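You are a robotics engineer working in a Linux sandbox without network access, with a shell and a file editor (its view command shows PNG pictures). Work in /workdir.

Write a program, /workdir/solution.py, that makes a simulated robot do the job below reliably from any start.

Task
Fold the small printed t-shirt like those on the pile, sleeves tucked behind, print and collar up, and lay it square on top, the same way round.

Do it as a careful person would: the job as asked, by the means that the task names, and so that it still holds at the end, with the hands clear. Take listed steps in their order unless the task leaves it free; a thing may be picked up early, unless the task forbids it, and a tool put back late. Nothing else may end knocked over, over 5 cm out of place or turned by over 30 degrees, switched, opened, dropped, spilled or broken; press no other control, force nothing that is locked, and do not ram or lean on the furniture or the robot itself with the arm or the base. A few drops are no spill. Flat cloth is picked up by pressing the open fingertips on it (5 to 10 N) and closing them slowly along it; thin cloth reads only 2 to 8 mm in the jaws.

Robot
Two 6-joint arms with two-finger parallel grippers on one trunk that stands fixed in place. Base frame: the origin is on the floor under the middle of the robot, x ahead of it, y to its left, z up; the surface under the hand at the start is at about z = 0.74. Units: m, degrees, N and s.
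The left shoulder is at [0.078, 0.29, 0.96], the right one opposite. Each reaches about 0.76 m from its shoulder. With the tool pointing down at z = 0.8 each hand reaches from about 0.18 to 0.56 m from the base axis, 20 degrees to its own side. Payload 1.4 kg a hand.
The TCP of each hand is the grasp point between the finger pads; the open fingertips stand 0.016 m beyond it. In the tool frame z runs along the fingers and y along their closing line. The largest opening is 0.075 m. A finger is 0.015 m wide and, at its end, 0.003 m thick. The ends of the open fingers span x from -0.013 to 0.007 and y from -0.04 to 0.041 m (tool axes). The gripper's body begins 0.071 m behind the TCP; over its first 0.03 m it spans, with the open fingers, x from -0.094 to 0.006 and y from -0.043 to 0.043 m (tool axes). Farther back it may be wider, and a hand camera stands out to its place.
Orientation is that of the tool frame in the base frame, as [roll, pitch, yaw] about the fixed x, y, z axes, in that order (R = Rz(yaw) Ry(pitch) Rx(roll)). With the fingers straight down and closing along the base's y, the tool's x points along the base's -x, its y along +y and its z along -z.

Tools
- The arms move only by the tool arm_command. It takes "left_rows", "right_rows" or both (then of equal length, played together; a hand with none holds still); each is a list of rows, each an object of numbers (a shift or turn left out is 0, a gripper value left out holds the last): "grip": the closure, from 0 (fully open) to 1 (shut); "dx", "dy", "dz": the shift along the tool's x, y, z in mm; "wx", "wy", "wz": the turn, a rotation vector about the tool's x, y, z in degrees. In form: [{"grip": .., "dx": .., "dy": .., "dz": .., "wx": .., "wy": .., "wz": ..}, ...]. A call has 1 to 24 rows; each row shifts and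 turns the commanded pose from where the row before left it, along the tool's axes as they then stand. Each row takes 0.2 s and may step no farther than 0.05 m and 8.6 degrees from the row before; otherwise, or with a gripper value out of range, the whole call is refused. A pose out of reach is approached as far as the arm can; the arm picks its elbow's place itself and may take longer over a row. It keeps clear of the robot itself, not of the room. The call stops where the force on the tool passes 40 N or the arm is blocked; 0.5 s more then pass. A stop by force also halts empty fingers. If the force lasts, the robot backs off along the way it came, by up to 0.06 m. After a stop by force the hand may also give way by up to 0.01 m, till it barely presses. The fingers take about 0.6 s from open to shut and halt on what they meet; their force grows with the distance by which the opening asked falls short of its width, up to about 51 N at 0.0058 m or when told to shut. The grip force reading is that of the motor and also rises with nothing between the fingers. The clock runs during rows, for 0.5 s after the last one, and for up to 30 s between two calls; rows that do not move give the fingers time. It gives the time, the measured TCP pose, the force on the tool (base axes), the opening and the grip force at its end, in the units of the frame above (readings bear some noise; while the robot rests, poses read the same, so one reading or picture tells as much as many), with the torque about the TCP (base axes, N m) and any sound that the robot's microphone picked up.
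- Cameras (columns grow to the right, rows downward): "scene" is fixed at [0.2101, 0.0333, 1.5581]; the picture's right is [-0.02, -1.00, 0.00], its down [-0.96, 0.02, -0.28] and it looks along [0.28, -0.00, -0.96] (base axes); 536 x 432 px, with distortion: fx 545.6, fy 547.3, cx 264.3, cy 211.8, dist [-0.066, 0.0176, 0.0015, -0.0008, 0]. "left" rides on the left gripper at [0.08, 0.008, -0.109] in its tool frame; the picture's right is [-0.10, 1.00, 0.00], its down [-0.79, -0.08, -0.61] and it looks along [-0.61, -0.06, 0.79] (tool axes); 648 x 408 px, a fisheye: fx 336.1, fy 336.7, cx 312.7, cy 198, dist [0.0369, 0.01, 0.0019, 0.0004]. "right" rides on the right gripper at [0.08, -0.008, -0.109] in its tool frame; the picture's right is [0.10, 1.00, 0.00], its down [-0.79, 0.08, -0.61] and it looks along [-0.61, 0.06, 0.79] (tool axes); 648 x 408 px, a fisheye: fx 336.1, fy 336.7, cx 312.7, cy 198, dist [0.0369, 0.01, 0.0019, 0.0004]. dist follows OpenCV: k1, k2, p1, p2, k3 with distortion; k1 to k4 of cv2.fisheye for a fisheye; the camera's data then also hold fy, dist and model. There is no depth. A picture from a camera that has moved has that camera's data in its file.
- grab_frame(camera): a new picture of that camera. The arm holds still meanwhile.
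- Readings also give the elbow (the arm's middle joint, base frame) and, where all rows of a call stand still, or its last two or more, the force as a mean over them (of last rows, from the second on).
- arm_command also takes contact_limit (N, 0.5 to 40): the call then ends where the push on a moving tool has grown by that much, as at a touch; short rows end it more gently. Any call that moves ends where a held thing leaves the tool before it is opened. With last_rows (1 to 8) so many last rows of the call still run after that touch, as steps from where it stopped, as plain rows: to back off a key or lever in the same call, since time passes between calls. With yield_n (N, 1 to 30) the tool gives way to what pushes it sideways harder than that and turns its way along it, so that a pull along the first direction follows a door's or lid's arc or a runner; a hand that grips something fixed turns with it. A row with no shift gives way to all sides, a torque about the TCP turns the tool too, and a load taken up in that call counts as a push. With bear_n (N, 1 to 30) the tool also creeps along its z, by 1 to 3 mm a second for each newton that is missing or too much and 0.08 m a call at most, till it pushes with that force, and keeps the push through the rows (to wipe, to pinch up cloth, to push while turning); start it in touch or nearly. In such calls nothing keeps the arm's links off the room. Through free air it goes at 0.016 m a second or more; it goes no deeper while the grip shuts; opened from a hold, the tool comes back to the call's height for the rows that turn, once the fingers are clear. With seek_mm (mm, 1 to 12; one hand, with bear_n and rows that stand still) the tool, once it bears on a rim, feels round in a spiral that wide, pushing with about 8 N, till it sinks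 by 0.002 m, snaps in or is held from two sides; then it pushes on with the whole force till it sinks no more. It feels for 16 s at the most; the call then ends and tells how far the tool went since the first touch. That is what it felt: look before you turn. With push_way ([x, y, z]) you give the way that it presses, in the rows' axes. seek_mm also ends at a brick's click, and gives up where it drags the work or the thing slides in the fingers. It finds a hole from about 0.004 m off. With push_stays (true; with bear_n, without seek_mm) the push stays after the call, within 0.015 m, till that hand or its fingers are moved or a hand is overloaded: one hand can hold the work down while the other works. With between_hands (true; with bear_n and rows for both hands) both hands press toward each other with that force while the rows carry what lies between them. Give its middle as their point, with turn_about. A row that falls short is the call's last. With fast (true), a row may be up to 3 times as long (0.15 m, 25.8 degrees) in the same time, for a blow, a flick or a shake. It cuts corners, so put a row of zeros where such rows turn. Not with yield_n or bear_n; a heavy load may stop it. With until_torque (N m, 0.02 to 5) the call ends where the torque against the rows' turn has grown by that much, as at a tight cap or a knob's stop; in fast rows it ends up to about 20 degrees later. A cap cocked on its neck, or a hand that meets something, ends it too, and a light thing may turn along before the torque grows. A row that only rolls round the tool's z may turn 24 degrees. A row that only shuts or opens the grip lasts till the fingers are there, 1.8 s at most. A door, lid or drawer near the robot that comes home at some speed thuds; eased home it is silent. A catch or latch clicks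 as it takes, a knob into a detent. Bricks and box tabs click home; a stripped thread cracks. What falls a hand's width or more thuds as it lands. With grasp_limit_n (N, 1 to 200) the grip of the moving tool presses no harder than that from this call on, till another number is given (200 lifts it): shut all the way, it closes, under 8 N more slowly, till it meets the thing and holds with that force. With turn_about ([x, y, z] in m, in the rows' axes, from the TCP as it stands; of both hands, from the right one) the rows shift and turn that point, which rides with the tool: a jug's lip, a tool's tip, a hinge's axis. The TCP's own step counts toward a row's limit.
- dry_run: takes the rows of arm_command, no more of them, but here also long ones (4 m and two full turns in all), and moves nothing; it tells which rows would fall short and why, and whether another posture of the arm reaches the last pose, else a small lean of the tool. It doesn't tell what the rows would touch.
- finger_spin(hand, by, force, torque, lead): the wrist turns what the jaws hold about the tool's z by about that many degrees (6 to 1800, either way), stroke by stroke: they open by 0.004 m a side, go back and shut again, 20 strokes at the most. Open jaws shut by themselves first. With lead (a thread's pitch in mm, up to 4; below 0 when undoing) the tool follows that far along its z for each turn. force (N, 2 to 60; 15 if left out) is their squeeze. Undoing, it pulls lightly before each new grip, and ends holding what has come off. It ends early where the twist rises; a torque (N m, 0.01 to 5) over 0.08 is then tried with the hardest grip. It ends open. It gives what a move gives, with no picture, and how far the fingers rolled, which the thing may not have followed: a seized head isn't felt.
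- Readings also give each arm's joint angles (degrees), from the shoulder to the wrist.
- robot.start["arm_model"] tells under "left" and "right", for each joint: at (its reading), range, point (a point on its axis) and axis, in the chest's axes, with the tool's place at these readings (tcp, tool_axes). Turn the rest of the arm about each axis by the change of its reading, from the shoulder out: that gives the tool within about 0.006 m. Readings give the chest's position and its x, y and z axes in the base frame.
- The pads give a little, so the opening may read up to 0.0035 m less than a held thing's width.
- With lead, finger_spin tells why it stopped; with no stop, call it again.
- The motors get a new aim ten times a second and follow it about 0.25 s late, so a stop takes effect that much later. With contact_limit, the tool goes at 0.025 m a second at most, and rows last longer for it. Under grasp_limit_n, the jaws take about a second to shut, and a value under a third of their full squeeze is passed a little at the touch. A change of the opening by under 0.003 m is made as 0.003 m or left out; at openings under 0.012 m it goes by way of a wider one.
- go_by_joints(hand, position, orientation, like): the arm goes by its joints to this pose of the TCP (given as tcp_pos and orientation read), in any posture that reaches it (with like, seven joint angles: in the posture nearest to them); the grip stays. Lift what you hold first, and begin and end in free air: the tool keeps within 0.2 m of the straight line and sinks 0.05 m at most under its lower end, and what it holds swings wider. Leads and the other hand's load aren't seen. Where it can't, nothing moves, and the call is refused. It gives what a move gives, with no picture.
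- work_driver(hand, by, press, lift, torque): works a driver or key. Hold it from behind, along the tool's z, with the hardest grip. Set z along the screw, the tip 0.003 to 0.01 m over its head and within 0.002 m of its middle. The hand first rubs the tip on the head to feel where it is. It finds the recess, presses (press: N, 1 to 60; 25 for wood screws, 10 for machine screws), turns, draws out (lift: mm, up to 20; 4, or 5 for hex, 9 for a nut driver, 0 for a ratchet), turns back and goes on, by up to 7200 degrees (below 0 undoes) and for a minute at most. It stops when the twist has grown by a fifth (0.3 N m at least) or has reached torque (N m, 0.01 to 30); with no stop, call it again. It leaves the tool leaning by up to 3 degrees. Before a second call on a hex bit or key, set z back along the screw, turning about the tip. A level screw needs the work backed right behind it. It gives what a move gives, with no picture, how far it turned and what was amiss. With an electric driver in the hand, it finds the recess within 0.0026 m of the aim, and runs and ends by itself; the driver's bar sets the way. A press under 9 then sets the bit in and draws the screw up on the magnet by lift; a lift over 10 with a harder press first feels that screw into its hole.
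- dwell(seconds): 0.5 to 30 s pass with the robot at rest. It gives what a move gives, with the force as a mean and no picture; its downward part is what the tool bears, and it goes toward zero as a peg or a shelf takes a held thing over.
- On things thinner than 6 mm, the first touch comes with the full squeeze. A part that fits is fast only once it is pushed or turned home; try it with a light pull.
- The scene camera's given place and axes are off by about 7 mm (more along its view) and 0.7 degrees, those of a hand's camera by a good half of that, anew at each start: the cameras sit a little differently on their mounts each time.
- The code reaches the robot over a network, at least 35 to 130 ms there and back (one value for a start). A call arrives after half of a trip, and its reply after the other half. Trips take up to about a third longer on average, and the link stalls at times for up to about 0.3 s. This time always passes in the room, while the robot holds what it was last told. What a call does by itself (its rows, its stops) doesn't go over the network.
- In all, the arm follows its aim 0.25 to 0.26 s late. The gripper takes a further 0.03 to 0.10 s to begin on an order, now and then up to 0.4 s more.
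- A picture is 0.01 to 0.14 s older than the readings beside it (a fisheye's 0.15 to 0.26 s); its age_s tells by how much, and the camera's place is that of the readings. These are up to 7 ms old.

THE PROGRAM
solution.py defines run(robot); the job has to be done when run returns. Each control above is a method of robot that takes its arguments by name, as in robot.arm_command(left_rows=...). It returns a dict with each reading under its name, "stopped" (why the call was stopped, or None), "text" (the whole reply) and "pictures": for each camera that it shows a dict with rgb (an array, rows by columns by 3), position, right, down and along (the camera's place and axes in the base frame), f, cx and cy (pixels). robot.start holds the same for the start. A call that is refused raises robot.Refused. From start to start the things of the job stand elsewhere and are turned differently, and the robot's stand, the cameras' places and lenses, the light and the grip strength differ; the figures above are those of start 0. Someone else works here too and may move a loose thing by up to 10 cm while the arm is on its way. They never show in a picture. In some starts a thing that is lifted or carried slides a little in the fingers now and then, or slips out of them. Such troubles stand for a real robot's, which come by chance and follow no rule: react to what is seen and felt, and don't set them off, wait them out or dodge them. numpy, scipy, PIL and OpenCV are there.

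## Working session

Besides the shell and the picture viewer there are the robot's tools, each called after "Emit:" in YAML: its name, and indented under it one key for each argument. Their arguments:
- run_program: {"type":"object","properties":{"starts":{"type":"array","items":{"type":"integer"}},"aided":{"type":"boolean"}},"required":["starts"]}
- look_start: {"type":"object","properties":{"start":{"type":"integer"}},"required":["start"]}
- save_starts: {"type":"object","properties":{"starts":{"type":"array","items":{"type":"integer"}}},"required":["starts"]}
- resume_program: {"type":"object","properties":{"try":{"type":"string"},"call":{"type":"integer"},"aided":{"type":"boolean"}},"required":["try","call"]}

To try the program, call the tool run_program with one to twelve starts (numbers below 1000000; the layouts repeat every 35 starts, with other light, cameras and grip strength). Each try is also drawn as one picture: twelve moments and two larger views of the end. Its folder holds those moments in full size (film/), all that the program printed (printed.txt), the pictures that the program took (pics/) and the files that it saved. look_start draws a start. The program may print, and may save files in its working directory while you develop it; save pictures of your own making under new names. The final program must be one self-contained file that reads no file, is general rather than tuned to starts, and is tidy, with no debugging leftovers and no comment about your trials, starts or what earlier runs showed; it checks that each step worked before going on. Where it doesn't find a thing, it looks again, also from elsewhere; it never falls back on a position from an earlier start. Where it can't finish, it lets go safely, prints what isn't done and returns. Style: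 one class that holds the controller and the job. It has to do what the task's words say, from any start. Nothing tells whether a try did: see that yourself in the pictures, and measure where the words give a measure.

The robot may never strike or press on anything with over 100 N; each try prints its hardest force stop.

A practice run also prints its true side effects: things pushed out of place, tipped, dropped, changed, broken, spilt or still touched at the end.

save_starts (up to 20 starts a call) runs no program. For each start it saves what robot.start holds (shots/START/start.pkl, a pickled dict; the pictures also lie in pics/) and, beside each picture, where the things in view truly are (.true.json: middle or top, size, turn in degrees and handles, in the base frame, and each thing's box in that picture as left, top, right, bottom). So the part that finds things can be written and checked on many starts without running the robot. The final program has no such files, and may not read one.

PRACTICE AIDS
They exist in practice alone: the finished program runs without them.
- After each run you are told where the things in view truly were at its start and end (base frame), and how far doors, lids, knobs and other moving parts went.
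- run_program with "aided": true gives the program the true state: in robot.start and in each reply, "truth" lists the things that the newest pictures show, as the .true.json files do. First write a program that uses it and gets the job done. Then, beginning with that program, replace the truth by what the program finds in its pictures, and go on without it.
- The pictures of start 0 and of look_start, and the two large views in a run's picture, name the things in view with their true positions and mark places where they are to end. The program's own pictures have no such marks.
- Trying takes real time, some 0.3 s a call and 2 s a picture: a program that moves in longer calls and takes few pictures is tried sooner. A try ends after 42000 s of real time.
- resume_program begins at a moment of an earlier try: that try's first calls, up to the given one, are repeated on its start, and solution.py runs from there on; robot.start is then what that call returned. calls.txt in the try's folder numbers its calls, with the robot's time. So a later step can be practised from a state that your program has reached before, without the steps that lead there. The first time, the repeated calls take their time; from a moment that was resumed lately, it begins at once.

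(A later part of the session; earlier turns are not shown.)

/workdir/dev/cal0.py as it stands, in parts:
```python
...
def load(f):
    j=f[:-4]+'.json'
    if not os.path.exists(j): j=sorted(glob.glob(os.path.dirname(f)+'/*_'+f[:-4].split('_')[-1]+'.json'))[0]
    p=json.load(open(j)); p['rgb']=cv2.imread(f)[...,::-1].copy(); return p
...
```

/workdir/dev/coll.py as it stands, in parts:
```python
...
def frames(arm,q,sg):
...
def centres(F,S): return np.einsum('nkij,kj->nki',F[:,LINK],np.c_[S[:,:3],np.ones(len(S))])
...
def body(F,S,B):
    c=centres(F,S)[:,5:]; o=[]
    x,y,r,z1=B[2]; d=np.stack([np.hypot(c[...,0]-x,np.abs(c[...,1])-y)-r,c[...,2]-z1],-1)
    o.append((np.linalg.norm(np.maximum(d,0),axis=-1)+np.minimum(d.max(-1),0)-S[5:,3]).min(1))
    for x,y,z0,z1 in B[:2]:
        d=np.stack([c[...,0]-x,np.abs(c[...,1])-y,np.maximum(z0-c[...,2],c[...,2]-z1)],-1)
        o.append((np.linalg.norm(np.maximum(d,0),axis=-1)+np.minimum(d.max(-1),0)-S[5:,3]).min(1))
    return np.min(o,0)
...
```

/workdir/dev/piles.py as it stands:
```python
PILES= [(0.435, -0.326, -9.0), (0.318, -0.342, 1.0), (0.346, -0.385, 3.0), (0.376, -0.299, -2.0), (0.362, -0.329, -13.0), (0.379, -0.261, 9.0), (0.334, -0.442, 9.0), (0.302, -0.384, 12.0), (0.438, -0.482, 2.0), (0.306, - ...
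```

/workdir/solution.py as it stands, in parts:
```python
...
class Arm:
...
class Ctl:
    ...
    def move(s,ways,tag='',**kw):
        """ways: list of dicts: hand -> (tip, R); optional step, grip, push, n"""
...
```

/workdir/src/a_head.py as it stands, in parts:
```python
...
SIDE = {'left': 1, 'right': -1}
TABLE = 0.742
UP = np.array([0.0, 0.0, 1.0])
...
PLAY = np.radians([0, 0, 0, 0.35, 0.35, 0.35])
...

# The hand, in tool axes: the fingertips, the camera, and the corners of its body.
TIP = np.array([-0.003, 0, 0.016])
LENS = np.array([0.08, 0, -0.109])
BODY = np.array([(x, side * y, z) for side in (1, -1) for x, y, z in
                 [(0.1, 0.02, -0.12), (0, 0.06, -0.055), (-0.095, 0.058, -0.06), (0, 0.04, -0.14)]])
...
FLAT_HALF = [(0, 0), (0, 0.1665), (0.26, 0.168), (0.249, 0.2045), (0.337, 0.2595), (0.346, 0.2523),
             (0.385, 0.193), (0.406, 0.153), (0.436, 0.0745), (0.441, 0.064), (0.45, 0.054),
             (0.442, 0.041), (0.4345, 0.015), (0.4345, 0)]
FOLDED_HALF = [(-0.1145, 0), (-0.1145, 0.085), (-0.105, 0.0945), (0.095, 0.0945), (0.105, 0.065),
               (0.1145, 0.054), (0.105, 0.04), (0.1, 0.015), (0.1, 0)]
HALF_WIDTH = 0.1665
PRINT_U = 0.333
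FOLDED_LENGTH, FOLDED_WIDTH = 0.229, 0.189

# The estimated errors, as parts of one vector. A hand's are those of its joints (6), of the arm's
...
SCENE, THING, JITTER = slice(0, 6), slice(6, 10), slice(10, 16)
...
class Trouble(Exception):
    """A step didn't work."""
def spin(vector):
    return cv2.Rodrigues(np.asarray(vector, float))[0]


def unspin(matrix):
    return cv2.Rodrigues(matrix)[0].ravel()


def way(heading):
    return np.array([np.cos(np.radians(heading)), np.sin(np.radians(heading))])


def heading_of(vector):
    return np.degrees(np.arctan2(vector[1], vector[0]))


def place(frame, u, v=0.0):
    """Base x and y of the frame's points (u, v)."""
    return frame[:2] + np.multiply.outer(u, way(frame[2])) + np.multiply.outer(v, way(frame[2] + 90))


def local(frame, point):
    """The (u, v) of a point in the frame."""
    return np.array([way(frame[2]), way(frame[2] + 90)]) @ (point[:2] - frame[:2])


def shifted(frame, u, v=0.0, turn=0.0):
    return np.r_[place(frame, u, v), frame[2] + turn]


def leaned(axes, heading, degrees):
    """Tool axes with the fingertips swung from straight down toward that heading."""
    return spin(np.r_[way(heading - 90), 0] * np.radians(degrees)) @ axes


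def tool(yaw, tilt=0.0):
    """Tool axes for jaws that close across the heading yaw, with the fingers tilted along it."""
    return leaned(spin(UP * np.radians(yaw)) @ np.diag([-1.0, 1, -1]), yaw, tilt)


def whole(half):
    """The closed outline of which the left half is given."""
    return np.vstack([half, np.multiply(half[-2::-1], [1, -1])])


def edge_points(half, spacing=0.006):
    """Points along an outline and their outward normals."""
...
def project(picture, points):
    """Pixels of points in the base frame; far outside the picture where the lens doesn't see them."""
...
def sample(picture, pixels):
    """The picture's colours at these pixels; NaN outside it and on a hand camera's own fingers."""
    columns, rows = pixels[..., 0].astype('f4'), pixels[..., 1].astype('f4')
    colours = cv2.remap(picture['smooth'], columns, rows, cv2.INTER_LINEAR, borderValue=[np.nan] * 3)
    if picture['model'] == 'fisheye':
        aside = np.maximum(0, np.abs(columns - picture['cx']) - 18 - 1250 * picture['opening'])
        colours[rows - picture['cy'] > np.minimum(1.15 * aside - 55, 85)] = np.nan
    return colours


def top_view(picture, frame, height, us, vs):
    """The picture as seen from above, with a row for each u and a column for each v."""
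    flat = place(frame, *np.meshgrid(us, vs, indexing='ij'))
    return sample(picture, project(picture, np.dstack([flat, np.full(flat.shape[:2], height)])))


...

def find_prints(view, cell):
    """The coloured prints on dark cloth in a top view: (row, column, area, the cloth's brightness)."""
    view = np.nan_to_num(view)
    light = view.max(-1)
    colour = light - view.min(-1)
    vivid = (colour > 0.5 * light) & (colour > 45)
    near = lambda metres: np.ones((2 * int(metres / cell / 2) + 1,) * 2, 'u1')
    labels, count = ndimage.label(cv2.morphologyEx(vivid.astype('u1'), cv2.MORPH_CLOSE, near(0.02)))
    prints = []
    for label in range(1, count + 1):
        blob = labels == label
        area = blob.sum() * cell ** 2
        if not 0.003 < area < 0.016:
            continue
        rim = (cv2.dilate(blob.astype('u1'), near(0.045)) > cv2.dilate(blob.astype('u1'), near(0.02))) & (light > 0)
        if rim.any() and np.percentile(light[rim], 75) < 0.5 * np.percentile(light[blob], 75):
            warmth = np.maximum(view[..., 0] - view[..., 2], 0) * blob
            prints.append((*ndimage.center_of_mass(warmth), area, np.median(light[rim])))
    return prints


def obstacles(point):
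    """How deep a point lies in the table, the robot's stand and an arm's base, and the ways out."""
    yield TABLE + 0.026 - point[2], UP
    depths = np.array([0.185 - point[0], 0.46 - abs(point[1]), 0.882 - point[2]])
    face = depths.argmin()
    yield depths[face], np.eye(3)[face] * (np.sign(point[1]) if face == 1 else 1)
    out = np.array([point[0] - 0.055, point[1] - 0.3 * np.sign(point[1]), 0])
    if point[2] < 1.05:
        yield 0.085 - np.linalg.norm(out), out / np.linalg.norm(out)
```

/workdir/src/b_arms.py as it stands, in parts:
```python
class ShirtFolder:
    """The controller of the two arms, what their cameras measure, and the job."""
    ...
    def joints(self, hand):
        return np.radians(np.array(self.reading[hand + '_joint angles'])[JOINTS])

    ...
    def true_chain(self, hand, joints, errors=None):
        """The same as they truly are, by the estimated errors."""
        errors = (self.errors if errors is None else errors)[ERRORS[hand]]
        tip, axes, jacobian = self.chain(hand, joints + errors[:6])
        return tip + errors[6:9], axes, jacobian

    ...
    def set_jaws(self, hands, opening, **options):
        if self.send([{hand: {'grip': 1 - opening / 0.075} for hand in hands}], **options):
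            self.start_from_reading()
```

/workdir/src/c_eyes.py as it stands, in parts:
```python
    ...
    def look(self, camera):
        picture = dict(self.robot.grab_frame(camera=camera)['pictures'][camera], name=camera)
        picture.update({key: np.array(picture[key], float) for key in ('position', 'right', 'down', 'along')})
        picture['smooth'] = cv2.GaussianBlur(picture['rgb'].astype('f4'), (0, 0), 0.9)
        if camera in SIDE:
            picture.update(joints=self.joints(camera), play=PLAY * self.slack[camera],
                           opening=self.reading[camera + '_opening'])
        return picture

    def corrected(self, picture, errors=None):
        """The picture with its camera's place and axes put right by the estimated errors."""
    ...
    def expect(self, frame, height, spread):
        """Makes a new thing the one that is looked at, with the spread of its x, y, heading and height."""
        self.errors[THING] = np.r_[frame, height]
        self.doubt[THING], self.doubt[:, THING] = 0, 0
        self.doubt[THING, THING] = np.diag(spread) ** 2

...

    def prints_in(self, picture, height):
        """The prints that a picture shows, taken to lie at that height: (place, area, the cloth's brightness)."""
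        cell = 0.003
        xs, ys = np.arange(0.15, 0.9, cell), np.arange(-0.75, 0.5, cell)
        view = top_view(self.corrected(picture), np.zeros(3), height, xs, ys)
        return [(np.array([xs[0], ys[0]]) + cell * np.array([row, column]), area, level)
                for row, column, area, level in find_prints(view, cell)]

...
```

View /workdir/dev/sheet.png

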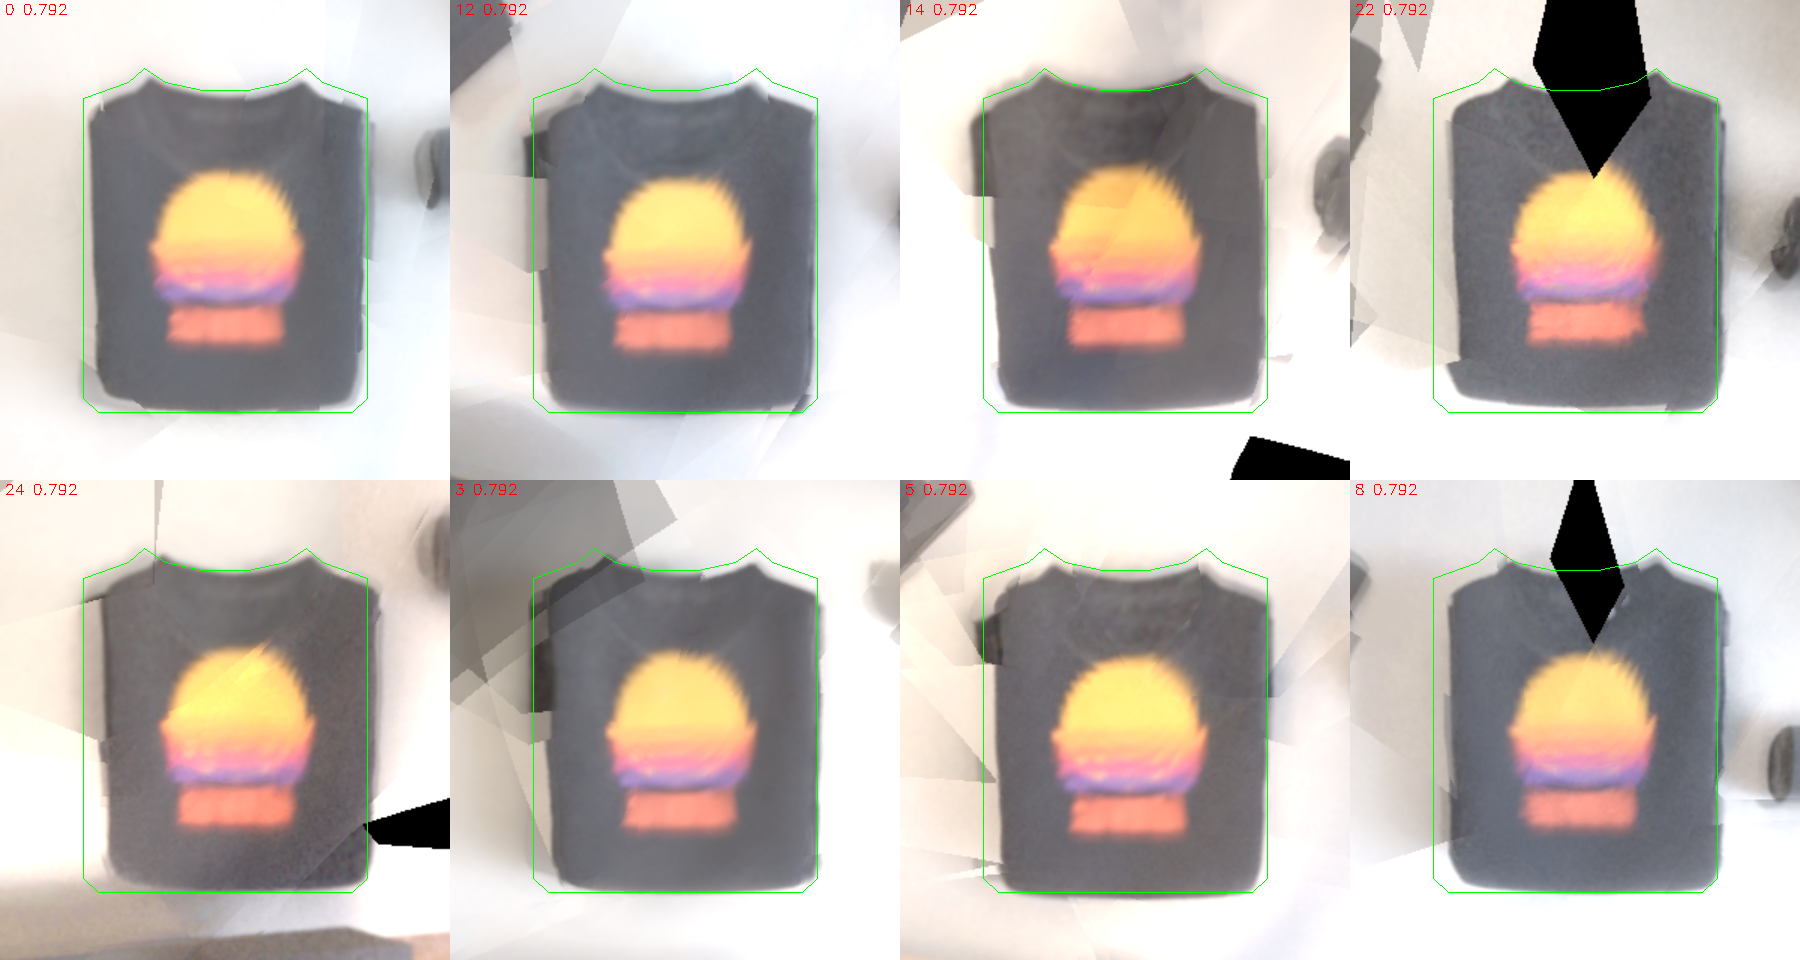

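```bash
cd /workdir; python3 - <<'E'
import glob,cv2,numpy as np,json
ims=[]
for h in('left','right'):
    S=[]
    for d in sorted(glob.glob('runs/014_*'))[:8]:
        fs=sorted(glob.glob(d+f'/pics/*_{h}.png'))[1:]; A=np.array([cv2.imread(f,0) for f in fs]).astype('f4'); p=json.load(open(fs[0][:-4]+'.json'))
        m=np.percentile(A,85,axis=0); M=np.float32([[1,0,324-p['cx']],[0,1,204-p['cy']]]); S.append(cv2.warpAffine(m/np.percentile(m,90),M,(648,408)))
    o=cv2.cvtColor((np.min(S,0)*255).clip(0,255).astype('u1'),cv2.COLOR_GRAY2BGR)
    for x in range(24,648,50): cv2.line(o,(x,0),(x,408),(0,120,0),1)
    for y in range(4,408,50): cv2.line(o,(0,y),(648,y),(0,120,0),1)
    ims.append(o)
cv2.imwrite('dev/sheet.png',np.hstack(ims))
E
cat dev/coll.py | head -70
```

```text
import json,re,sys,numpy as np,pickle
exec(open('/workdir/dev/base.py').read())
def frames(arm,q,sg):
    R=np.eye(3); t=np.zeros(3); P=[];A=[]
    for a,p,d in zip(arm.ax,arm.pt,q-arm.at):
        P.append(R@p+t); A.append(R@a); Q=spin(a*d); t=t+R@(p-Q@p); R=R@Q
    T=R@arm.R0; tcp=R@arm.tip+t-T@TIP; F=[]
    def fr(o,x,y):
        x=x/np.linalg.norm(x); y=y-x*(x@y); y/=np.linalg.norm(y); F.append(np.c_[x,y*sg,np.cross(x,y),o])
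    fr(P[1],P[2]-P[1],A[1]); fr(P[2],P[3]-P[2],A[1]); fr(P[3],A[4]*np.sign(A[4]@(P[4]-P[3])),A[1]); fr(P[5],T[:,2],np.cross(T[:,2],A[4])*np.sign(A[4]@(P[4]-P[3])))
    F.append(np.c_[T[:,0],T[:,1]*sg,T[:,2],tcp])
    return np.array(F)
LINK=[0,0,0,1,1,1,1,1,2,2,2,2,3,3,4,4,4,4,4,4,4,4,4,4]
S0=np.array([[.1,0,0,.04],[.18,0,0,.04],[.263,0,0,.05],[.05,0,0,.04],[.1,0,0,.04],[.15,0,0,.04],[.2,0,0,.04],[.25,0,0,.04],
 [0.0,0,-0.04,.04],[0.04,0,-0.07,.04],[0.07,0.015,-0.07,.03],[0.07,-0.015,-0.07,.03],[-0.035,0,0,.04],[0,0,0,.04],
 [0,.038,0.005,.012],[0,-.038,0.005,.012],[-.02,.035,-.05,.02],[-.02,-.035,-.05,.02],[-.07,.02,-.09,.025],[-.07,-.02,-.09,.025],[-.02,.02,-.095,.03],[-.02,-.02,-.095,.03],[.08,.008,-.109,.02],[.04,0,-.115,.015]])
B0=np.array([[.158,.41,.3,.857],[0.0,.2,.86,1.2],[.06,.3,.05,1.0]])
def centres(F,S): return np.einsum('nkij,kj->nki',F[:,LINK],np.c_[S[:,:3],np.ones(len(S))])
def gap(Fl,Fr,S):
    a=centres(Fl,S); b=centres(Fr,S)
    return (np.linalg.norm(a[:,:,None]-b[:,None],axis=3)-S[:,3][:,None]-S[:,3]).min((1,2))
def body(F,S,B):
    c=centres(F,S)[:,5:]; o=[]
    x,y,r,z1=B[2]; d=np.stack([np.hypot(c[...,0]-x,np.abs(c[...,1])-y)-r,c[...,2]-z1],-1)
    o.append((np.linalg.norm(np.maximum(d,0),axis=-1)+np.minimum(d.max(-1),0)-S[5:,3]).min(1))
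    for x,y,z0,z1 in B[:2]:
        d=np.stack([c[...,0]-x,np.abs(c[...,1])-y,np.maximum(z0-c[...,2],c[...,2]-z1)],-1)
        o.append((np.linalg.norm(np.maximum(d,0),axis=-1)+np.minimum(d.max(-1),0)-S[5:,3]).min(1))
    return np.min(o,0)
if __name__=='__main__':
    from scipy.optimize import least_squares
    D={'arm':[], 'body':[]}
    for s in (0,1,2,3,6,7):
        m=json.load(open(f'runs/010_start{s}/model.json')); arm={h:Arm(m[h]) for h in H}
        for l in open(f'runs/010_start{s}/probe.jsonl'):
            l=json.loads(l); t=l['text']; mm=sorted((int(a),b) for a,b in re.findall(r'row (\d+): ([^;]*);',t))
            F=lambda k:[frames(arm[h],np.array(l['q'][h][k-1]),SIDE[h]) for h in H]
            n=len(l['q']['left'])
            if not mm:
                for kk in D: D[kk].append((F(n),1))
            elif mm[0][0]>5:
                k=mm[0][0]; kk='arm' if 'other' in mm[0][1] else 'body' if 'body' in mm[0][1] else None
                if kk:
                    D[kk].append((F(k),-1))
                    for k2 in D: D[k2].append((F(k-1),1))
    X={k:(np.array([d[0][0] for d in v]),np.array([d[0][1] for d in v]),np.array([d[1] for d in v])) for k,v in D.items()}
    def un(x): return x[:S0.size].reshape(S0.shape),x[S0.size:].reshape(B0.shape)
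    S0[:,3]*=0.75; S0[14:,:3]=[[0,.04,.012],[0,-.04,.012],[0,.05,-.06],[0,-.05,-.06],[-.085,.04,-.08],[-.085,-.04,-.08],[-.02,.02,-.11],[-.02,-.02,-.11],[.09,0,-.115],[.04,0,-.115]]; S0[14:,3]=[.008,.008,.012,.012,.012,.012,.025,.025,.02,.012]
    x0=np.r_[S0.ravel(),B0.ravel()]
    for k in X:
        Fl,Fr,y=X[k]; v=(gap(Fl,Fr,S0) if k=='arm' else np.minimum(body(Fl,S0,B0),body(Fr,S0,B0)))*y; keep=v<0.04; X[k]=(Fl[keep],Fr[keep],y[keep])
    def parts(x):
        S,B=un(x); Fl,Fr,y=X['arm']; a=gap(Fl,Fr,S)*y; Fl,Fr,y=X['body']; b=np.minimum(body(Fl,S,B),body(Fr,S,B))*y
        return a,b
    def res(x):
        a,b=parts(x); return np.r_[np.minimum(a-0.002,0),np.minimum(b-0.002,0),(x-x0)*np.r_[np.full(S0.size,0.3),np.full(B0.size,0.15)]]
    r=least_squares(res,x0,loss='soft_l1',f_scale=0.005,max_nfev=20,diff_step=None,x_scale=0.01)
    a,b=parts(r.x); S,B=un(r.x); np.set_printoptions(precision=3,suppress=True,linewidth=150)
    for n,v in(('arm',a),('body',b)): print(n,len(v),[(t,int((v<-t).sum())) for t in(0,.005,.01,.02,.04)])
    print(np.c_[LINK,S]); print(B); pickle.dump((S,B),open('dev/coll.pkl','wb'))
```

View /workdir/dev/sheet.png

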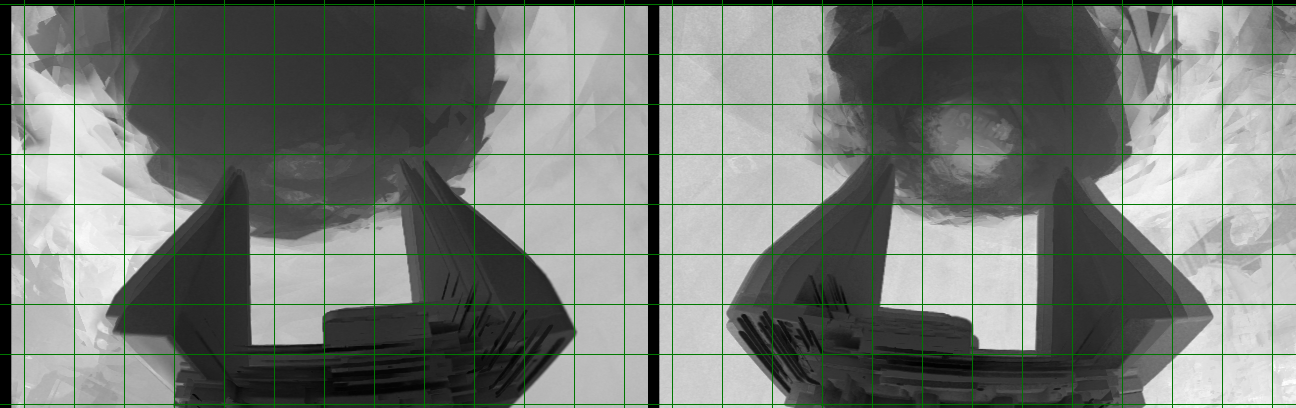

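```bash
cd /workdir; python3 - <<'E'
import re
p='src/a_head.py'; s=open(p).read()
s=s.replace('''FOLDED_HALF = [(-0.1145, 0), (-0.1145, 0.085), (-0.105, 0.0945), (0.095, 0.0945), (0.105, 0.065),
               (0.1145, 0.054), (0.105, 0.04), (0.1, 0.015), (0.1, 0)]
HALF_WIDTH = 0.1665
PRINT_U = 0.333
FOLDED_LENGTH, FOLDED_WIDTH = 0.229, 0.189
''','''FOLDED_HALF = [(-0.113, 0), (-0.11, 0.075), (-0.1, 0.084), (0.08, 0.091), (0.087, 0.087), (0.099, 0.063),
               (0.109, 0.052), (0.1, 0.036), (0.096, 0.012), (0.096, 0)]
HALF_WIDTH, PRINT_U, NECK_U = 0.1665, 0.33, 0.4345
FOLDED_LENGTH, FOLDED_WIDTH, FOLDED_THICKNESS = 0.229, 0.189, 0.021

# Where the flat shirt is pinched to tuck a side under (u, v), and where its hem is best worked on (x).
HEM_PINCH, SHOULDER_PINCH = (0.022, 0.075), (0.4, 0.075)
HEM_X = 0.235
# The length from the last fold to the neck, and how far from the middle that fold is pinched.
UPPER_LENGTH, FOLD_PINCH = 0.216, 0.05
# How far from its base an arm can press on the table, and how far it can carry.
PINCH_REACH, CARRY_REACH = 0.645, 0.745
LIFTS = (0.19, 0.155)
CARRY_TILT = 36
''')
s=s.replace('''        aside = np.maximum(0, np.abs(columns - picture['cx']) - 18 - 1250 * picture['opening'])
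        colours[rows - picture['cy'] > np.minimum(1.15 * aside - 55, 85)] = np.nan
''','''        aside, below = np.abs(columns - picture['cx']), rows - picture['cy']
        colours[(below > 85) | (aside > 58) & (below > np.maximum(1.15 * aside - 185, -55))] = np.nan
''')
s=s.replace("on a hand camera's own fingers","on a hand camera's own open fingers")
s=s.replace('''LENS = np.array([0.08, 0, -0.109])
''','''LENS, SIGHT = np.array([0.08, 0, -0.109]), np.array([-0.35, 0, 0.937])
''').replace("the fingertips, the camera, and the corners","the fingertips, the camera, where it sees best, and the corners")
a=s.index('def find_prints'); b=s.index('def obstacles')
s=s[:a]+'''def find_prints(picture, height):
    """The coloured prints on dark cloth that a picture shows, taken to lie at that height.

    Gives for each its frame (the yellow end is the collar's), whether all of it shows, and the cloth's brightness.
    """
    cell = 0.003
    xs, ys = np.arange(0.1, 0.9, cell), np.arange(-0.75, 0.75, cell)
    view = np.nan_to_num(top_view(picture, np.zeros(3), height, xs, ys))
    light = view.max(-1)
    colour = light - view.min(-1)
    vivid = (colour > 0.5 * light) & (colour > 45)
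    near = lambda metres: np.ones((2 * int(metres / cell / 2) + 1,) * 2, 'u1')
    labels, count = ndimage.label(cv2.morphologyEx(vivid.astype('u1'), cv2.MORPH_CLOSE, near(0.02)))
    prints = []
    for label in np.flatnonzero(np.bincount(labels.ravel()) * cell ** 2 > 0.002)[1:]:
        blob = (labels == label).astype('u1')
        inner = cv2.dilate(blob, near(0.02)) > 0
        rim = (cv2.dilate(blob, near(0.045)) > inner) & (light > 0)
        if blob.sum() * cell ** 2 > 0.016 or not rim.any():
            continue
        if np.percentile(light[rim], 75) < 0.5 * np.percentile(light[blob > 0], 75):
            warm, yellow = (np.array(ndimage.center_of_mass(np.maximum(view[..., k] - view[..., 2], 1e-3) * blob))
                            for k in (0, 1))
            frame = np.r_[np.array([xs[0], ys[0]]) + cell * warm, heading_of(yellow - warm)]
            prints.append((frame, light[inner].min() > 0, np.median(light[rim])))
    return prints


'''+s[b:]
open(p,'w').write(s)
p='src/c_eyes.py'; s=open(p).read()
s=s.replace('''            picture.update(joints=self.joints(camera), play=PLAY * self.slack[camera],
                           opening=self.reading[camera + '_opening'])
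        return picture
''','''            picture.update(joints=self.joints(camera), play=PLAY * self.slack[camera])
        return picture

    def look_at(self, hand, target, yaw, tilt, distance):
        """A picture of the target from that hand, held at this yaw and tilt with its camera so far off."""
        axes = tool(yaw, tilt)
        pose = {hand: (target - axes @ (distance * SIGHT + LENS - TIP), axes), 'opening': 0.075}
        self.move(pose, pose)
        return self.look(hand)
''')
s=s[:s.index('    def prints_in')]+'''    def flat_fit(self, picture):
        """How well the flat shirt's outline fits round one of the picture's prints, and in which frame."""
        outline, normals = edge_points(FLAT_HALF)
        view, best = self.corrected(picture), (0.0, None)
        for mark, _, level in find_prints(view, TABLE):
            for turn in range(-30, 31, 2):
                frame = shifted(mark + [0, 0, turn], -PRINT_U)
                rims = np.array([place(frame, *(outline + out * normals).T) for out in (-0.018, 0.018)])
                light = sample(view, project(view, np.dstack([rims, np.full(rims.shape[:2], TABLE)]))).max(-1)
                score = np.mean((light[0] < 1.5 * level) & (light[1] > 1.5 * level))
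                best = max(best, (score, frame), key=lambda pair: pair[0])
        return best

    def cloth_near(self, frame):
        """The print of the shirt that should lie in this frame, and the points (x, y) that its cloth covers."""
        height, cell = TABLE + 0.004, 0.002
        view = self.corrected(self.look('scene'))
        off = lambda found: np.linalg.norm(found[0][:2] - place(frame, PRINT_U))
        prints = [found for found in find_prints(view, height) if off(found) < 0.15]
        if not prints:
            raise Trouble("the shirt's print doesn't show")
        mark, _, level = min(prints, key=off)
        us, vs = np.arange(-0.42, 0.2, cell), np.arange(-0.33, 0.33, cell)
        mark = np.r_[mark[:2], frame[2]]
        light = top_view(view, mark, height, us, vs).max(-1)
        table = np.nanmedian(light[light > 1.8 * level])
        grid = np.meshgrid(us, vs, indexing='ij')
        dark = (light < 0.6 * level + 0.4 * table) | (np.hypot(*grid) < 0.06)
        points = place(mark, *grid)
        dark &= points[..., 0] > 0.19
        labels, _ = ndimage.label(ndimage.binary_opening(ndimage.binary_fill_holes(dark), iterations=2))
        return mark[:2], points[labels == labels[np.abs(us).argmin(), np.abs(vs).argmin()]]
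'''
open(p,'w').write(s)
s=open('src/a_head.py').read()
s=s.replace('''def local(frame, point):
    """The (u, v) of a point in the frame."""
    return np.array([way(frame[2]), way(frame[2] + 90)]) @ (point[:2] - frame[:2])''','''def local(frame, points):
    """The (u, v) of points in the frame."""
    return (points[..., :2] - frame[:2]) @ np.array([way(frame[2]), way(frame[2] + 90)]).T''')
open('src/a_head.py','w').write(s)
E
cat > src/d_job.py <<'E'

    # ---- Finding things ----

    def aside(self, *hands):
        """The point of a path at which these hands, or both, are open and out of the scene camera's view."""
        poses = {hand: ([0.3, 0.42 * SIDE[hand], 1.0], tool(10 * SIDE[hand])) for hand in hands or SIDE}
        return dict(poses, opening=0.075)

    def survey(self):
        """Pictures of the table, first from above and then from the hands at one place after another."""
        yield self.look('scene')
        for hand in ('right', 'left'):
            for x, y in ((0.38, 0.38), (0.46, 0.25), (0.4, 0.53), (0.46, 0.05)):
                yield self.look_at(hand, np.array([x, y * SIDE[hand], TABLE]), 30 * SIDE[hand], -5, 0.37)
            self.move(self.aside(hand))

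    def find_shirt(self):
        """The frame of the flat shirt."""
        for picture in self.survey():
            score, frame = self.flat_fit(picture)
            if score > 0.6:
                self.expect(frame, TABLE, [0.03, 0.03, 5, 0.001])
                if self.align(picture, FLAT_HALF):
                    return self.errors[THING][:3].copy()
        raise Trouble('no flat shirt was found')

    def calibrate(self, shirt):
        """Measures the errors of arms and cameras against the flat shirt's outline. Gives its frame anew."""
        for hand, side in SIDE.items():
            fitted = 0
            for u, v, yaw, tilt, distance in ((0.2, 0.04, -20, -10, 0.36), (0.3, 0, 30, 22, 0.34),
                                              (0.36, 0, -10, 32, 0.34), (0.2, 0.02, -55, 8, 0.32),
                                              (0.25, -0.04, -90, 30, 0.33), (0.2, 0.08, -95, -15, 0.34),
                                              (0.12, 0.08, -30, -22, 0.3)):
                target = np.r_[place(shirt, u, v * side), TABLE]
                fitted += self.align(self.look_at(hand, target, yaw * side, tilt, distance), FLAT_HALF)
            self.move(self.aside(hand))
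            if fitted < 3:
                raise Trouble(f"the {hand} hand's camera doesn't make out the shirt")
        return self.errors[THING][:3].copy()

    def views_of(self, pile, top):
        """Pictures from over the pile, by the hand on its side."""
        hand = 'left' if pile[1] > 0 else 'right'
        for yaw, v in ((70, 0.01), (20, 0), (-60, -0.01)):
            yield self.look_at(hand, np.r_[place(pile, 0.02, v * SIDE[hand]), top], yaw * SIDE[hand], -14, 0.28)

    def measure_pile(self, pile, top):
        """The frame and height of the pile's top shirt, which is about there; None if no such thing shows."""
        fitted = 0
        for picture in self.views_of(pile, top):
            marks = [mark for mark, entire, _ in find_prints(self.corrected(picture), top)
                     if entire and np.linalg.norm(mark[:2] - pile[:2]) < 0.14]
            if marks and not fitted:
                self.expect(marks[0], top - FOLDED_THICKNESS / 2, [0.02, 0.02, 10, 0.015])
            if marks or fitted:
                fitted += self.align(picture, FOLDED_HALF, thick=True)
        if fitted:
            return self.errors[THING][:3].copy(), self.errors[THING][3] + FOLDED_THICKNESS / 2

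    def find_pile(self, shirt):
        top = TABLE + 3 * FOLDED_THICKNESS
        for picture in self.survey():
            for mark, _, _ in find_prints(self.corrected(picture), top):
                if np.linalg.norm(mark[:2] - place(shirt, PRINT_U)) > 0.15:
                    found = self.measure_pile(np.r_[mark[:2], 0], top)
                    if found:
                        self.move(self.aside())
                        return found
        raise Trouble('no pile was found')

    def find_tucked(self, shirt, side):
        """The frame of the shirt by its print and the hem's corner on the side that is still open."""
        mark, points = self.cloth_near(shirt)
        outward = local(shirt, points) @ [-1, side]
        corner = points[outward > outward.max() - 0.006].mean(0) + 0.002 * (side * way(shirt[2] + 90) - way(shirt[2]))
        heading = heading_of(mark - corner) + side * heading_of([PRINT_U, HALF_WIDTH])
        if abs(np.linalg.norm(mark - corner) - np.hypot(PRINT_U, HALF_WIDTH)) > 0.04:
            raise Trouble("the shirt's open side doesn't lie flat")
        return shifted(np.r_[corner, heading], 0, -side * HALF_WIDTH)

    def find_strip(self, shirt):
        """The frame of the shirt with both sides tucked under, at the middle of its last fold, and its width there."""
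        mark, points = self.cloth_near(shirt)
        frame = np.r_[mark, shirt[2]]
        for _ in range(2):
            u, v = local(frame, points).T
            stations = np.arange(-0.26, 0.041, 0.02)
            rows = [v[np.abs(u - station) < 0.01] for station in stations]
            if min(map(len, rows)) == 0:
                raise Trouble('the shirt is bunched up')
            slope, middle = np.polyfit(stations, [(row.max() + row.min()) / 2 for row in rows], 1)
            frame = shifted(frame, 0, middle, heading_of([1, slope]))
        u, v = local(frame, points).T
        fold = u[np.abs(v) < 0.015].mean() + np.ptp(u[np.abs(v) < 0.015]) / 2 - UPPER_LENGTH
        row = v[np.abs(u - fold) < 0.02]
        return shifted(frame, fold, (row.max() + row.min()) / 2), np.ptp(row)

    # ---- Handling cloth ----

    def reaching(self, hand, point, heading):
        """Tool axes for pressing on that point with the jaws across the heading, tilted as far as the reach needs."""
        tilt = np.interp(self.distance(hand, point), [0.44, 0.57, 0.65], [0, 30, 40])
        bearing = heading_of(point - self.arms[hand]['points'][0, :2])
        leeway = max(0, tilt - 20)
        return tool(heading + np.clip(bearing - heading, -leeway, leeway), tilt)

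    def press_on(self, spots, opening, force):
        """Sets the open fingertips down on these spots {hand: (place on the table, tool axes)}."""
        def above(height, **more):
            return dict({hand: (np.r_[point, TABLE + height], axes) for hand, (point, axes) in spots.items()}, **more)

        self.move(above(0.06, opening=opening), above(0.02, step=0.02), above(0, step=0.008),
                  above(0, press=force, rows=3))

    def pinch(self, spots):
        """Pinches up the cloth on these spots, trying again where the jaws stay empty."""
        for force in (7, 9, 10):
            self.press_on(spots, 0.048, force)
            self.set_jaws(spots, 0, grasp_limit_n=45)
            spots = {hand: spot for hand, spot in spots.items() if not self.holds(hand)}
            if not spots:
                return
            self.set_jaws(spots, 0.02)
        raise Trouble('the jaws found no cloth')

    def holds(self, hand):
        return 0.001 < self.reading[hand + '_opening'] < 0.015

    def raised(self, height, hands=SIDE):
        return {hand: (self.goal[hand][0] + height * UP, self.goal[hand][1]) for hand in hands}

    def release(self):
        self.set_jaws(SIDE, 0.022)
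        self.move(self.raised(0.08), self.aside())

    def pull_closer(self, shirt, by):
        """Slides the flat shirt by its hem toward the robot."""
        axes = tool(shirt[2], -15)
        self.move({hand: (np.r_[place(shirt, 0.03, 0.12 * side), 0.88], axes) for hand, side in SIDE.items()})
        self.press_on({hand: (place(shirt, 0.03, 0.1 * side), axes) for hand, side in SIDE.items()}, 0.075, 4)
        pulled = {hand: (np.r_[place(shirt, 0.03 - by, 0.1 * side), TABLE], axes) for hand, side in SIDE.items()}
        self.move(dict(pulled, press=4, step=0.01), dict(pulled, rows=2))
        self.move(dict(self.raised(0.1), step=0.03), self.aside())

    def tuck(self, shirt, end, side, near, far, lift, beyond):
        """Lifts the shirt by that side's fold line and lays it in the end frame with the side underneath."""
        def hanging(frame, out, height, roll, step):
            point = {'step': step}
            for hand, (u, v) in lines.items():
                tip = place(frame, u + (0.004 if hand == far else -0.004), side * (v + out))
                lean = -side * inward * roll
                if hand == near:
                    crowding = inward * (tip[1] - 0.003 * frame[2])
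                    lean = max(lean, np.interp(crowding, [-0.14, -0.04, 0.07], [-35, 0, 38]))
                turned = spin(UP * np.radians(frame[2] - shirt[2])) @ spots[hand][1]
                point[hand] = (np.r_[tip, TABLE + height], leaned(turned, frame[2] + 90 * inward, lean))
            return point

        inward, lines = SIDE[far], {near: HEM_PINCH, far: SHOULDER_PINCH}
        hem, shoulder = (place(shirt, u, side * v) for u, v in lines.values())
        spots = {near: (hem, tool(shirt[2], np.interp(hem[0], [0.22, 0.29], [-20, 0]))),
                 far: (shoulder, self.reaching(far, shoulder, shirt[2]))}
        across = shirt[2] + 90 * inward
        over = {hand: (np.r_[point + 0.07 * SIDE[hand] * way(shirt[2] + 90), 0.88], axes)
                for hand, (point, axes) in spots.items()}
        lean = np.interp(hem[1] * inward, [-0.05, 0.08], [0, 38])
        if lean > 8:
            # The near hand pinches first and leans out of the other arm's way.
            self.move({near: over[near]})
            self.pinch({near: spots[near]})
            self.move({near: (np.r_[hem, TABLE + 0.01], leaned(spots[near][1], across, lean)), far: over[far]})
            self.pinch({far: spots[far]})
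        else:
            self.move(over)
            self.pinch(spots)
        back = lift - 0.03
        self.move(hanging(shirt, -0.025, 0.06, 6, 0.03), hanging((shirt + end) / 2, -0.6 * back, 0.9 * lift, 14, 0.035),
                  hanging(end, -back, lift, 20, 0.035), hanging(end, -back, lift, 20, 0.035))
        self.move(hanging(end, 0.01 - back, lift - 0.025, 20, 0.02), hanging(end, -0.045, 0.075, 20, 0.022),
                  hanging(end, beyond - 0.012, 0.03, 20, 0.02), hanging(end, beyond, 0.018, 20, 0.02))
        self.release()

    def tuck_sides(self, shirt, pile):
        """Tucks both sides of the flat shirt under. Gives the frame that it was laid in."""
        near, far = ('left', 'right') if place(shirt, 0.2)[1] > -0.012 else ('right', 'left')
        side = SIDE[far]
        for _ in range(3):
            excess = self.distance(far, place(shirt, SHOULDER_PINCH[0], side * SHOULDER_PINCH[1])) - PINCH_REACH
            if excess < 0.005:
                break
            self.pull_closer(shirt, min(1.15 * excess + 0.01, shirt[0] - HEM_X + 0.015))
            shirt = self.find_shirt()
        end = np.array([HEM_X, side * max(-0.035, side * shirt[1] + 0.02), 20 * side])
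        corners = place(pile, *whole(FOLDED_HALF).T)
        gap = (side * local(end, corners)[:, 1]).min() - HEM_PINCH[1]
        if side * pile[1] > 0 and gap < 0.06:
            end[1] -= side * (0.06 - gap)
        self.tuck(shirt, end, side, near, far, LIFTS[0], 0.0)
        shirt = self.find_tucked(end, -side)
        self.tuck(shirt, shirt, -side, near, far, LIFTS[1], 0.008)
        return shirt

    def lay_on(self, strip, width, pile, top):
        """Lifts the strip by its middle, so that it hangs in two halves, and lays it on the pile."""
        def held(frame, u, z, step, v=spread + 0.003, tilt=CARRY_TILT):
            return dict({hand: (np.r_[place(frame, u, v * side), z], tool(frame[2] - 90 * side, tilt))
                         for hand, side in SIDE.items()}, step=step)

        self.move(held(strip, 0, TABLE + 0.15, 0.048, spread + 0.04, 36))
        self.pinch({hand: (place(strip, 0, spread * side), tool(strip[2] - 90 * side, 36)) for hand, side in SIDE.items()})
        far_edge, near_edge = FOLDED_LENGTH / 2 + 0.01, -FOLDED_LENGTH / 2
        self.move(held(strip, 0.01, TABLE + 0.12, 0.03, tilt=36), held(strip, 0.02, top + UPPER_LENGTH + 0.04, 0.04),
                  held(pile, far_edge, top + UPPER_LENGTH + 0.04, 0.035),
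                  dict(held(pile, far_edge, top + UPPER_LENGTH + 0.035, 0.035), rows=2))
        self.move(held(pile, far_edge, top + UPPER_LENGTH, 0.02), held(pile, near_edge + 0.035, top + 0.035, 0.025),
                  held(pile, near_edge + 0.015, top + 0.025, 0.02))
        self.release()

    # ---- The job ----

    def run(self):
        self.move(self.aside())
        shirt = self.calibrate(self.find_shirt())
        pile, top = self.find_pile(shirt)
        shirt = self.tuck_sides(shirt, pile)
        self.lay_on(*self.find_strip(shirt), pile, top)
        for picture in self.views_of(pile, top + 0.02):
            pass
        self.move(self.aside())
E
sed -i 's/        def held(frame, u, z, step, v=spread + 0.003, tilt=CARRY_TILT):/        spread = min(FOLD_PINCH, width \/ 2 - 0.022)\n\n&/' src/d_job.py
cat > src/z_run.py <<'E'


def run(robot):
    ShirtFolder(robot).run()
E
cat > dev/devsub.py <<'E'


import os,sys,time,json,traceback
NO=int(os.getcwd().split('start')[-1].split('_')[0])
def note(*a):
    with open('log.txt','a') as f: print(*[np.round(x,4).tolist() if isinstance(x,(np.ndarray,float)) else x for x in a],file=f)
def caller():
    f=sys._getframe(2); o=[]
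    while f and f.f_code.co_name!='run':
        if f.f_code.co_name not in('move','set_jaws','send','look','wrapped'): o.append(f.f_code.co_name)
        f=f.f_back
    return o[0] if o else 'run'
class Dev(ShirtFolder):
    t0=time.time()
    def send(s,rows,**k):
        r=super().send(rows,**k); tag=caller(); R=s.reading
        if 'grasp_limit_n' in k: tag='close'
        o=f"{tag:10s} t={R['time']} r={time.time()-s.t0:.0f} n{len(rows)}"
        for h in SIDE:
            p=s.true_chain(h,s.joints(h))[0]
            o+=" | %.3f %.3f %.3f e(%d %d %d) Fz%.0f o%.1f"%(*p,*np.round((p-s.goal[h][0])*1000),R[h+'_force'][2],1000*R[h+'_opening'])
        extra=[l for l in R['text'].split('\n') if l and not l.startswith(('left_','right_','time','chest','left joints','right joints','stops so'))]
        if extra: o+='\n      ! '+' | '.join(extra).replace('out of reach, approached as far as the arm can','OOR')[:260]
        note(o)
        with open('rec.jsonl','a') as f: print(json.dumps(dict(tag=tag,t=R['time'],**{h:dict(q=R[h+'_joint angles'],F=R[h+'_force'],g=s.goal[h][0].tolist()) for h in SIDE})),file=f)
        return r
    npic=0
    def look(s,camera):
        g=s.robot.grab_frame; out={}
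        class Tap:
            def grab_frame(_,camera): out.update(g(camera=camera)); return out
        rob,s.robot=s.robot,Tap()
        try: p=super().look(camera)
        finally: s.robot=rob
        c=s.corrected(p); s.npic+=1; tag=caller()
        if tag=='look_at': tag=sys._getframe(2).f_code.co_name
        with open('views.jsonl','a') as f: print(json.dumps(dict(tag=tag,name=camera,sum=int(p['rgb'].sum()),raw={k:np.asarray(v).tolist() for k,v in p.items() if k not in('rgb','smooth')},errors=s.errors.tolist(),truth=[t for t in out.get('truth',[]) if t['name'].startswith(('small','folded'))],**{k:np.asarray(c[k]).tolist() for k in('position','right','down','along','f','fy','cx','cy','dist','model')})),file=f)
        return p
    def align(s,*a,**k):
        r=super().align(*a,**k); note('   align',r,s.errors[THING]); return r
def logged(name):
    f=getattr(Dev,name)
    def wrapped(s,*a,**k):
        r=f(s,*a,**k); note('>>',name,*(r if isinstance(r,tuple) else [r])); return r
    setattr(Dev,name,wrapped)
for n in [n for n in vars(ShirtFolder) if n.startswith(('find_','calibrate','measure_','inspect'))]: logged(n)
def run(robot):
    globals().update(VARS.get(NO,{})); note(VARS.get(NO,{}))
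    try: globals().get('JOB',Dev.run)(Dev(robot))
    except Exception: note(traceback.format_exc()); print(traceback.format_exc()[-300:])
E
cat > dev/build.sh <<'E'
#!/bin/bash
# build.sh [variants file]: dev build; build.sh final: the program alone
cd /workdir
if [ "$1" = final ]; then cat src/*.py > solution.py; else cat src/[a-y]*.py dev/devsub.py ${1:-dev/novars.py} > solution.py; fi
E
chmod +x dev/build.sh; echo "VARS={}" > dev/novars.py
python3 - <<'E'
import re
s=open('/workdir/src/a_head.py').read()
if not s.endswith('\n\n\n'): open('/workdir/src/a_head.py','w').write(s.rstrip('\n')+'\n\n\n')
E
cat > dev/fake.py <<'E'
# kinematic stand-in for the robot, with rendered pictures: checks rows, clearances and the flow
import sys,pickle,json,os,numpy as np,importlib.util,time,cv2
sys.path.insert(0,'/workdir/dev')
from scipy.spatial.transform import Rotation as Rot
exec(open('/workdir/dev/piles.py').read())
import coll; S,B=pickle.load(open('/workdir/dev/coll.pkl','rb'))
class Fake:
    class Refused(Exception): pass
    def __init__(s,i):
        s.start=pickle.load(open(f'/workdir/shots/{i%35}/start.pkl','rb')); T={}
        for c in ('scene','left','right'):
            for t in json.load(open(f'/workdir/shots/{i%35}/pics/000_{c}.true.json'))['things']: T[(t['name'],tuple(t['centre']))]=t
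        s.truth=list(T.values()); s.now=dict(s.start); s.now['text']=''; s.now['stopped']=None
        s.P={h:(np.array(s.now[h+'_tcp_pos']),Rot.from_euler('xyz',s.now[h+'_orientation'],degrees=True).as_matrix()) for h in('left','right')}
    def arm_command(s,left_rows=None,right_rows=None,**k):
        n=0
        for h,rows in(('left',left_rows),('right',right_rows)):
            if not rows: continue
            assert len(rows)<=24; n=len(rows); p,R=s.P[h]
            for r in rows:
                d=np.array([r.get(a,0) for a in('dx','dy','dz')])/1000; w=np.array([r.get(a,0) for a in('wx','wy','wz')])
                assert np.linalg.norm(d)<=0.05 and np.linalg.norm(w)<=8.6,(d,w)
                p=p+R@d; R=R@Rot.from_rotvec(np.radians(w)).as_matrix()
                if 'grip' in r: assert 0<=r['grip']<=1; s.now[h+'_opening']=max(0.005,0.075*(1-r['grip']))
            s.P[h]=(p,R); s.now[h+'_tcp_pos']=p.tolist(); s.now[h+'_orientation']=Rot.from_matrix(R).as_euler('xyz',degrees=True).tolist()
            s.now[h+'_joint angles']=np.insert(np.degrees(s.c.posture[h]),2,0).tolist()
        s.now['time']=round(s.now['time']+0.2*n+0.5,1); return dict(s.now)
    def grab_frame(s,camera): return dict(pictures={camera:s.start['pictures'][camera]})
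def one(i):
    d=f'/tmp/fake/start{i}'; os.system(f'rm -rf {d}; mkdir -p {d}'); os.chdir(d)
    sp=importlib.util.spec_from_file_location('sol','/workdir/solution.py'); m=importlib.util.module_from_spec(sp); sp.loader.exec_module(m)
    f=Fake(i); T=[t for t in f.truth if t['name'].startswith('small')][0]; D=m.Dev
    a=m.heading_of(np.array(T['neck'][:2])-T['centre'][:2]); st=dict(shirt=np.r_[T['centre'][:2]-0.231*m.way(a),a],pile=np.array(PILES[i%35]))
    arms={h:coll.Arm(f.start['arm_model'][h]) for h in m.SIDE}; Q=[]; W=[]; E=[]
    init,aim,send,pull=D.__init__,D.aim,D.send,D.pull_closer
    def init2(s,r): init(s,r); f.c=s
    def aim2(s,h,tip,axes,press):
        r=aim(s,h,tip,axes,press); Q.append([coll.frames(arms[x],s.posture[x],m.SIDE[x]) for x in m.SIDE])
        p,R,_=s.true_chain(h,s.posture[h]); E.append((np.linalg.norm(p-tip),np.degrees(np.linalg.norm(m.unspin(R@axes.T))),h[0])); return r
    def send2(s,rows,**k):
        if Q:
            F=np.array(Q); g=coll.gap(F[:,0],F[:,1],S); b=np.minimum(coll.body(F[:,0],S,B),coll.body(F[:,1],S,B)); z=min((coll.centres(F[:,i],S)[:,16:,2]-S[16:,3]).min() for i in (0,1))-0.74
            e=max(E); w=[t%v for t,v,bad in(('arm%.0f',g.min()*1000,g.min()<0.012),('body%.0f',b.min()*1000,b.min()<0.006),('z%.0f',z*1000,z<0.008),('short%s%.0f',(e[2],e[0]*1000),e[0]>0.006),('turn%.0f',max(x[1] for x in E),max(x[1] for x in E)>TURN)) if bad]
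            if w: W.append('%s@%.0f '%(sys._getframe(2).f_code.co_name,s.reading['time'])+','.join(w))
        Q.clear(); E.clear(); return send(s,rows,**k)
    def pull2(s,shirt,by): pull(s,shirt,by); st['shirt']=m.shifted(shirt,-by); W.append('pull%.0f'%(by*1000))
    def find_shirt(s): s.errors[m.THING][:3]=st['shirt']; return st['shirt']
    def measure(s,p,top): list(s.views_of(st['pile'],0.802)); return st['pile'],0.802
    def find_pile(s,shirt): r=s.measure_pile(0,0); s.move(s.aside()); return r
    D.__init__,D.aim,D.send,D.pull_closer,D.find_shirt,D.measure_pile,D.find_pile=init2,aim2,send2,pull2,find_shirt,measure,find_pile
    D.align=lambda *a,**k:True; D.find_tucked=lambda s,F,side:F; D.find_strip=lambda s,F:(m.shifted(F,0.218),0.165)
    if os.path.exists('/workdir/dev/fake_more.py'): exec(open('/workdir/dev/fake_more.py').read(),dict(globals(),**locals()))
    t=time.time(); m.run(f); return ' '.join(map(str,(i,'cpu %.0f'%(time.time()-t),'sim',f.now['time'],'; '.join(W))))
TURN=float(os.environ.get('TURN',99))
if __name__=='__main__':
    import multiprocessing as mp
    with mp.Pool(2) as p:
        for l in p.imap(one,list(map(int,sys.argv[1:])) or range(35)): print(l)
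E
dev/build.sh; OMP_NUM_THREADS=1 python3 dev/fake.py
```

```text
0 cpu 4 sim 118.3 lay_on@92 shortl10; lay_on@98 shortl9
1 cpu 3 sim 122.9 lay_on@103 body4
2 cpu 4 sim 134.1 pull24
3 cpu 4 sim 133.5 pull42
4 cpu 4 sim 122.3 
5 cpu 5 sim 149.0 pull4; pull0; pull0
6 cpu 5 sim 125.8 lay_on@104 body2
7 cpu 4 sim 124.5 lay_on@104 body-18
8 cpu 6 sim 130.3 lay_on@98 shortl120; lay_on@107 shortl111; release@112 shortl8
9 cpu 4 sim 117.4 lay_on@98 body-10; release@102 body-2
10 cpu 6 sim 139.5 pull39; lay_on@110 shortl61; lay_on@117 shortl57
11 cpu 4 sim 127.7 lay_on@99 shortl17; lay_on@106 shortl15
12 cpu 4 sim 124.1 
13 cpu 5 sim 133.9 pull27
14 cpu 5 sim 143.5 pull79; lay_on@111 shortl120,turn100; lay_on@120 shortl108,turn100
15 cpu 4 sim 123.5 lay_on@103 body-4; release@107 body-4
16 cpu 5 sim 134.3 pull44
17 cpu 5 sim 128.2 pull26
18 cpu 4 sim 116.2 lay_on@96 body-28; release@101 body-20
19 cpu 5 sim 135.6 pull29; lay_on@109 shortl43; lay_on@115 shortl41
20 cpu 5 sim 138.3 pull45; lay_on@109 shortl66; lay_on@117 shortl64
21 cpu 5 sim 135.4 pull18; lay_on@115 body-18; release@120 arm6,body-8
22 cpu 5 sim 137.0 pull81; lay_on@110 shortl16; lay_on@117 shortl14
23 cpu 4 sim 126.2 lay_on@99 shortl6
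24 cpu 4 sim 123.5 lay_on@103 body-11; release@107 body-11
25 cpu 5 sim 137.6 pull66; lay_on@110 shortl11; lay_on@117 shortl10
26 cpu 4 sim 124.8 lay_on@104 body-16; release@109 arm6,body-14
27 cpu 4 sim 122.5 
28 cpu 5 sim 118.0 lay_on@98 body-25; release@102 arm3,body-11
29 cpu 4 sim 124.4 lay_on@104 body-12; release@109 body-12
30 cpu 5 sim 123.9 
31 cpu 5 sim 134.5 pull38
32 cpu 5 sim 123.5 lay_on@103 body-10; release@108 body0
33 cpu 5 sim 127.1 lay_on@98 shortl32; lay_on@106 body4,shortl29
34 cpu 3 sim 123.5 lay_on@103 body-6
```

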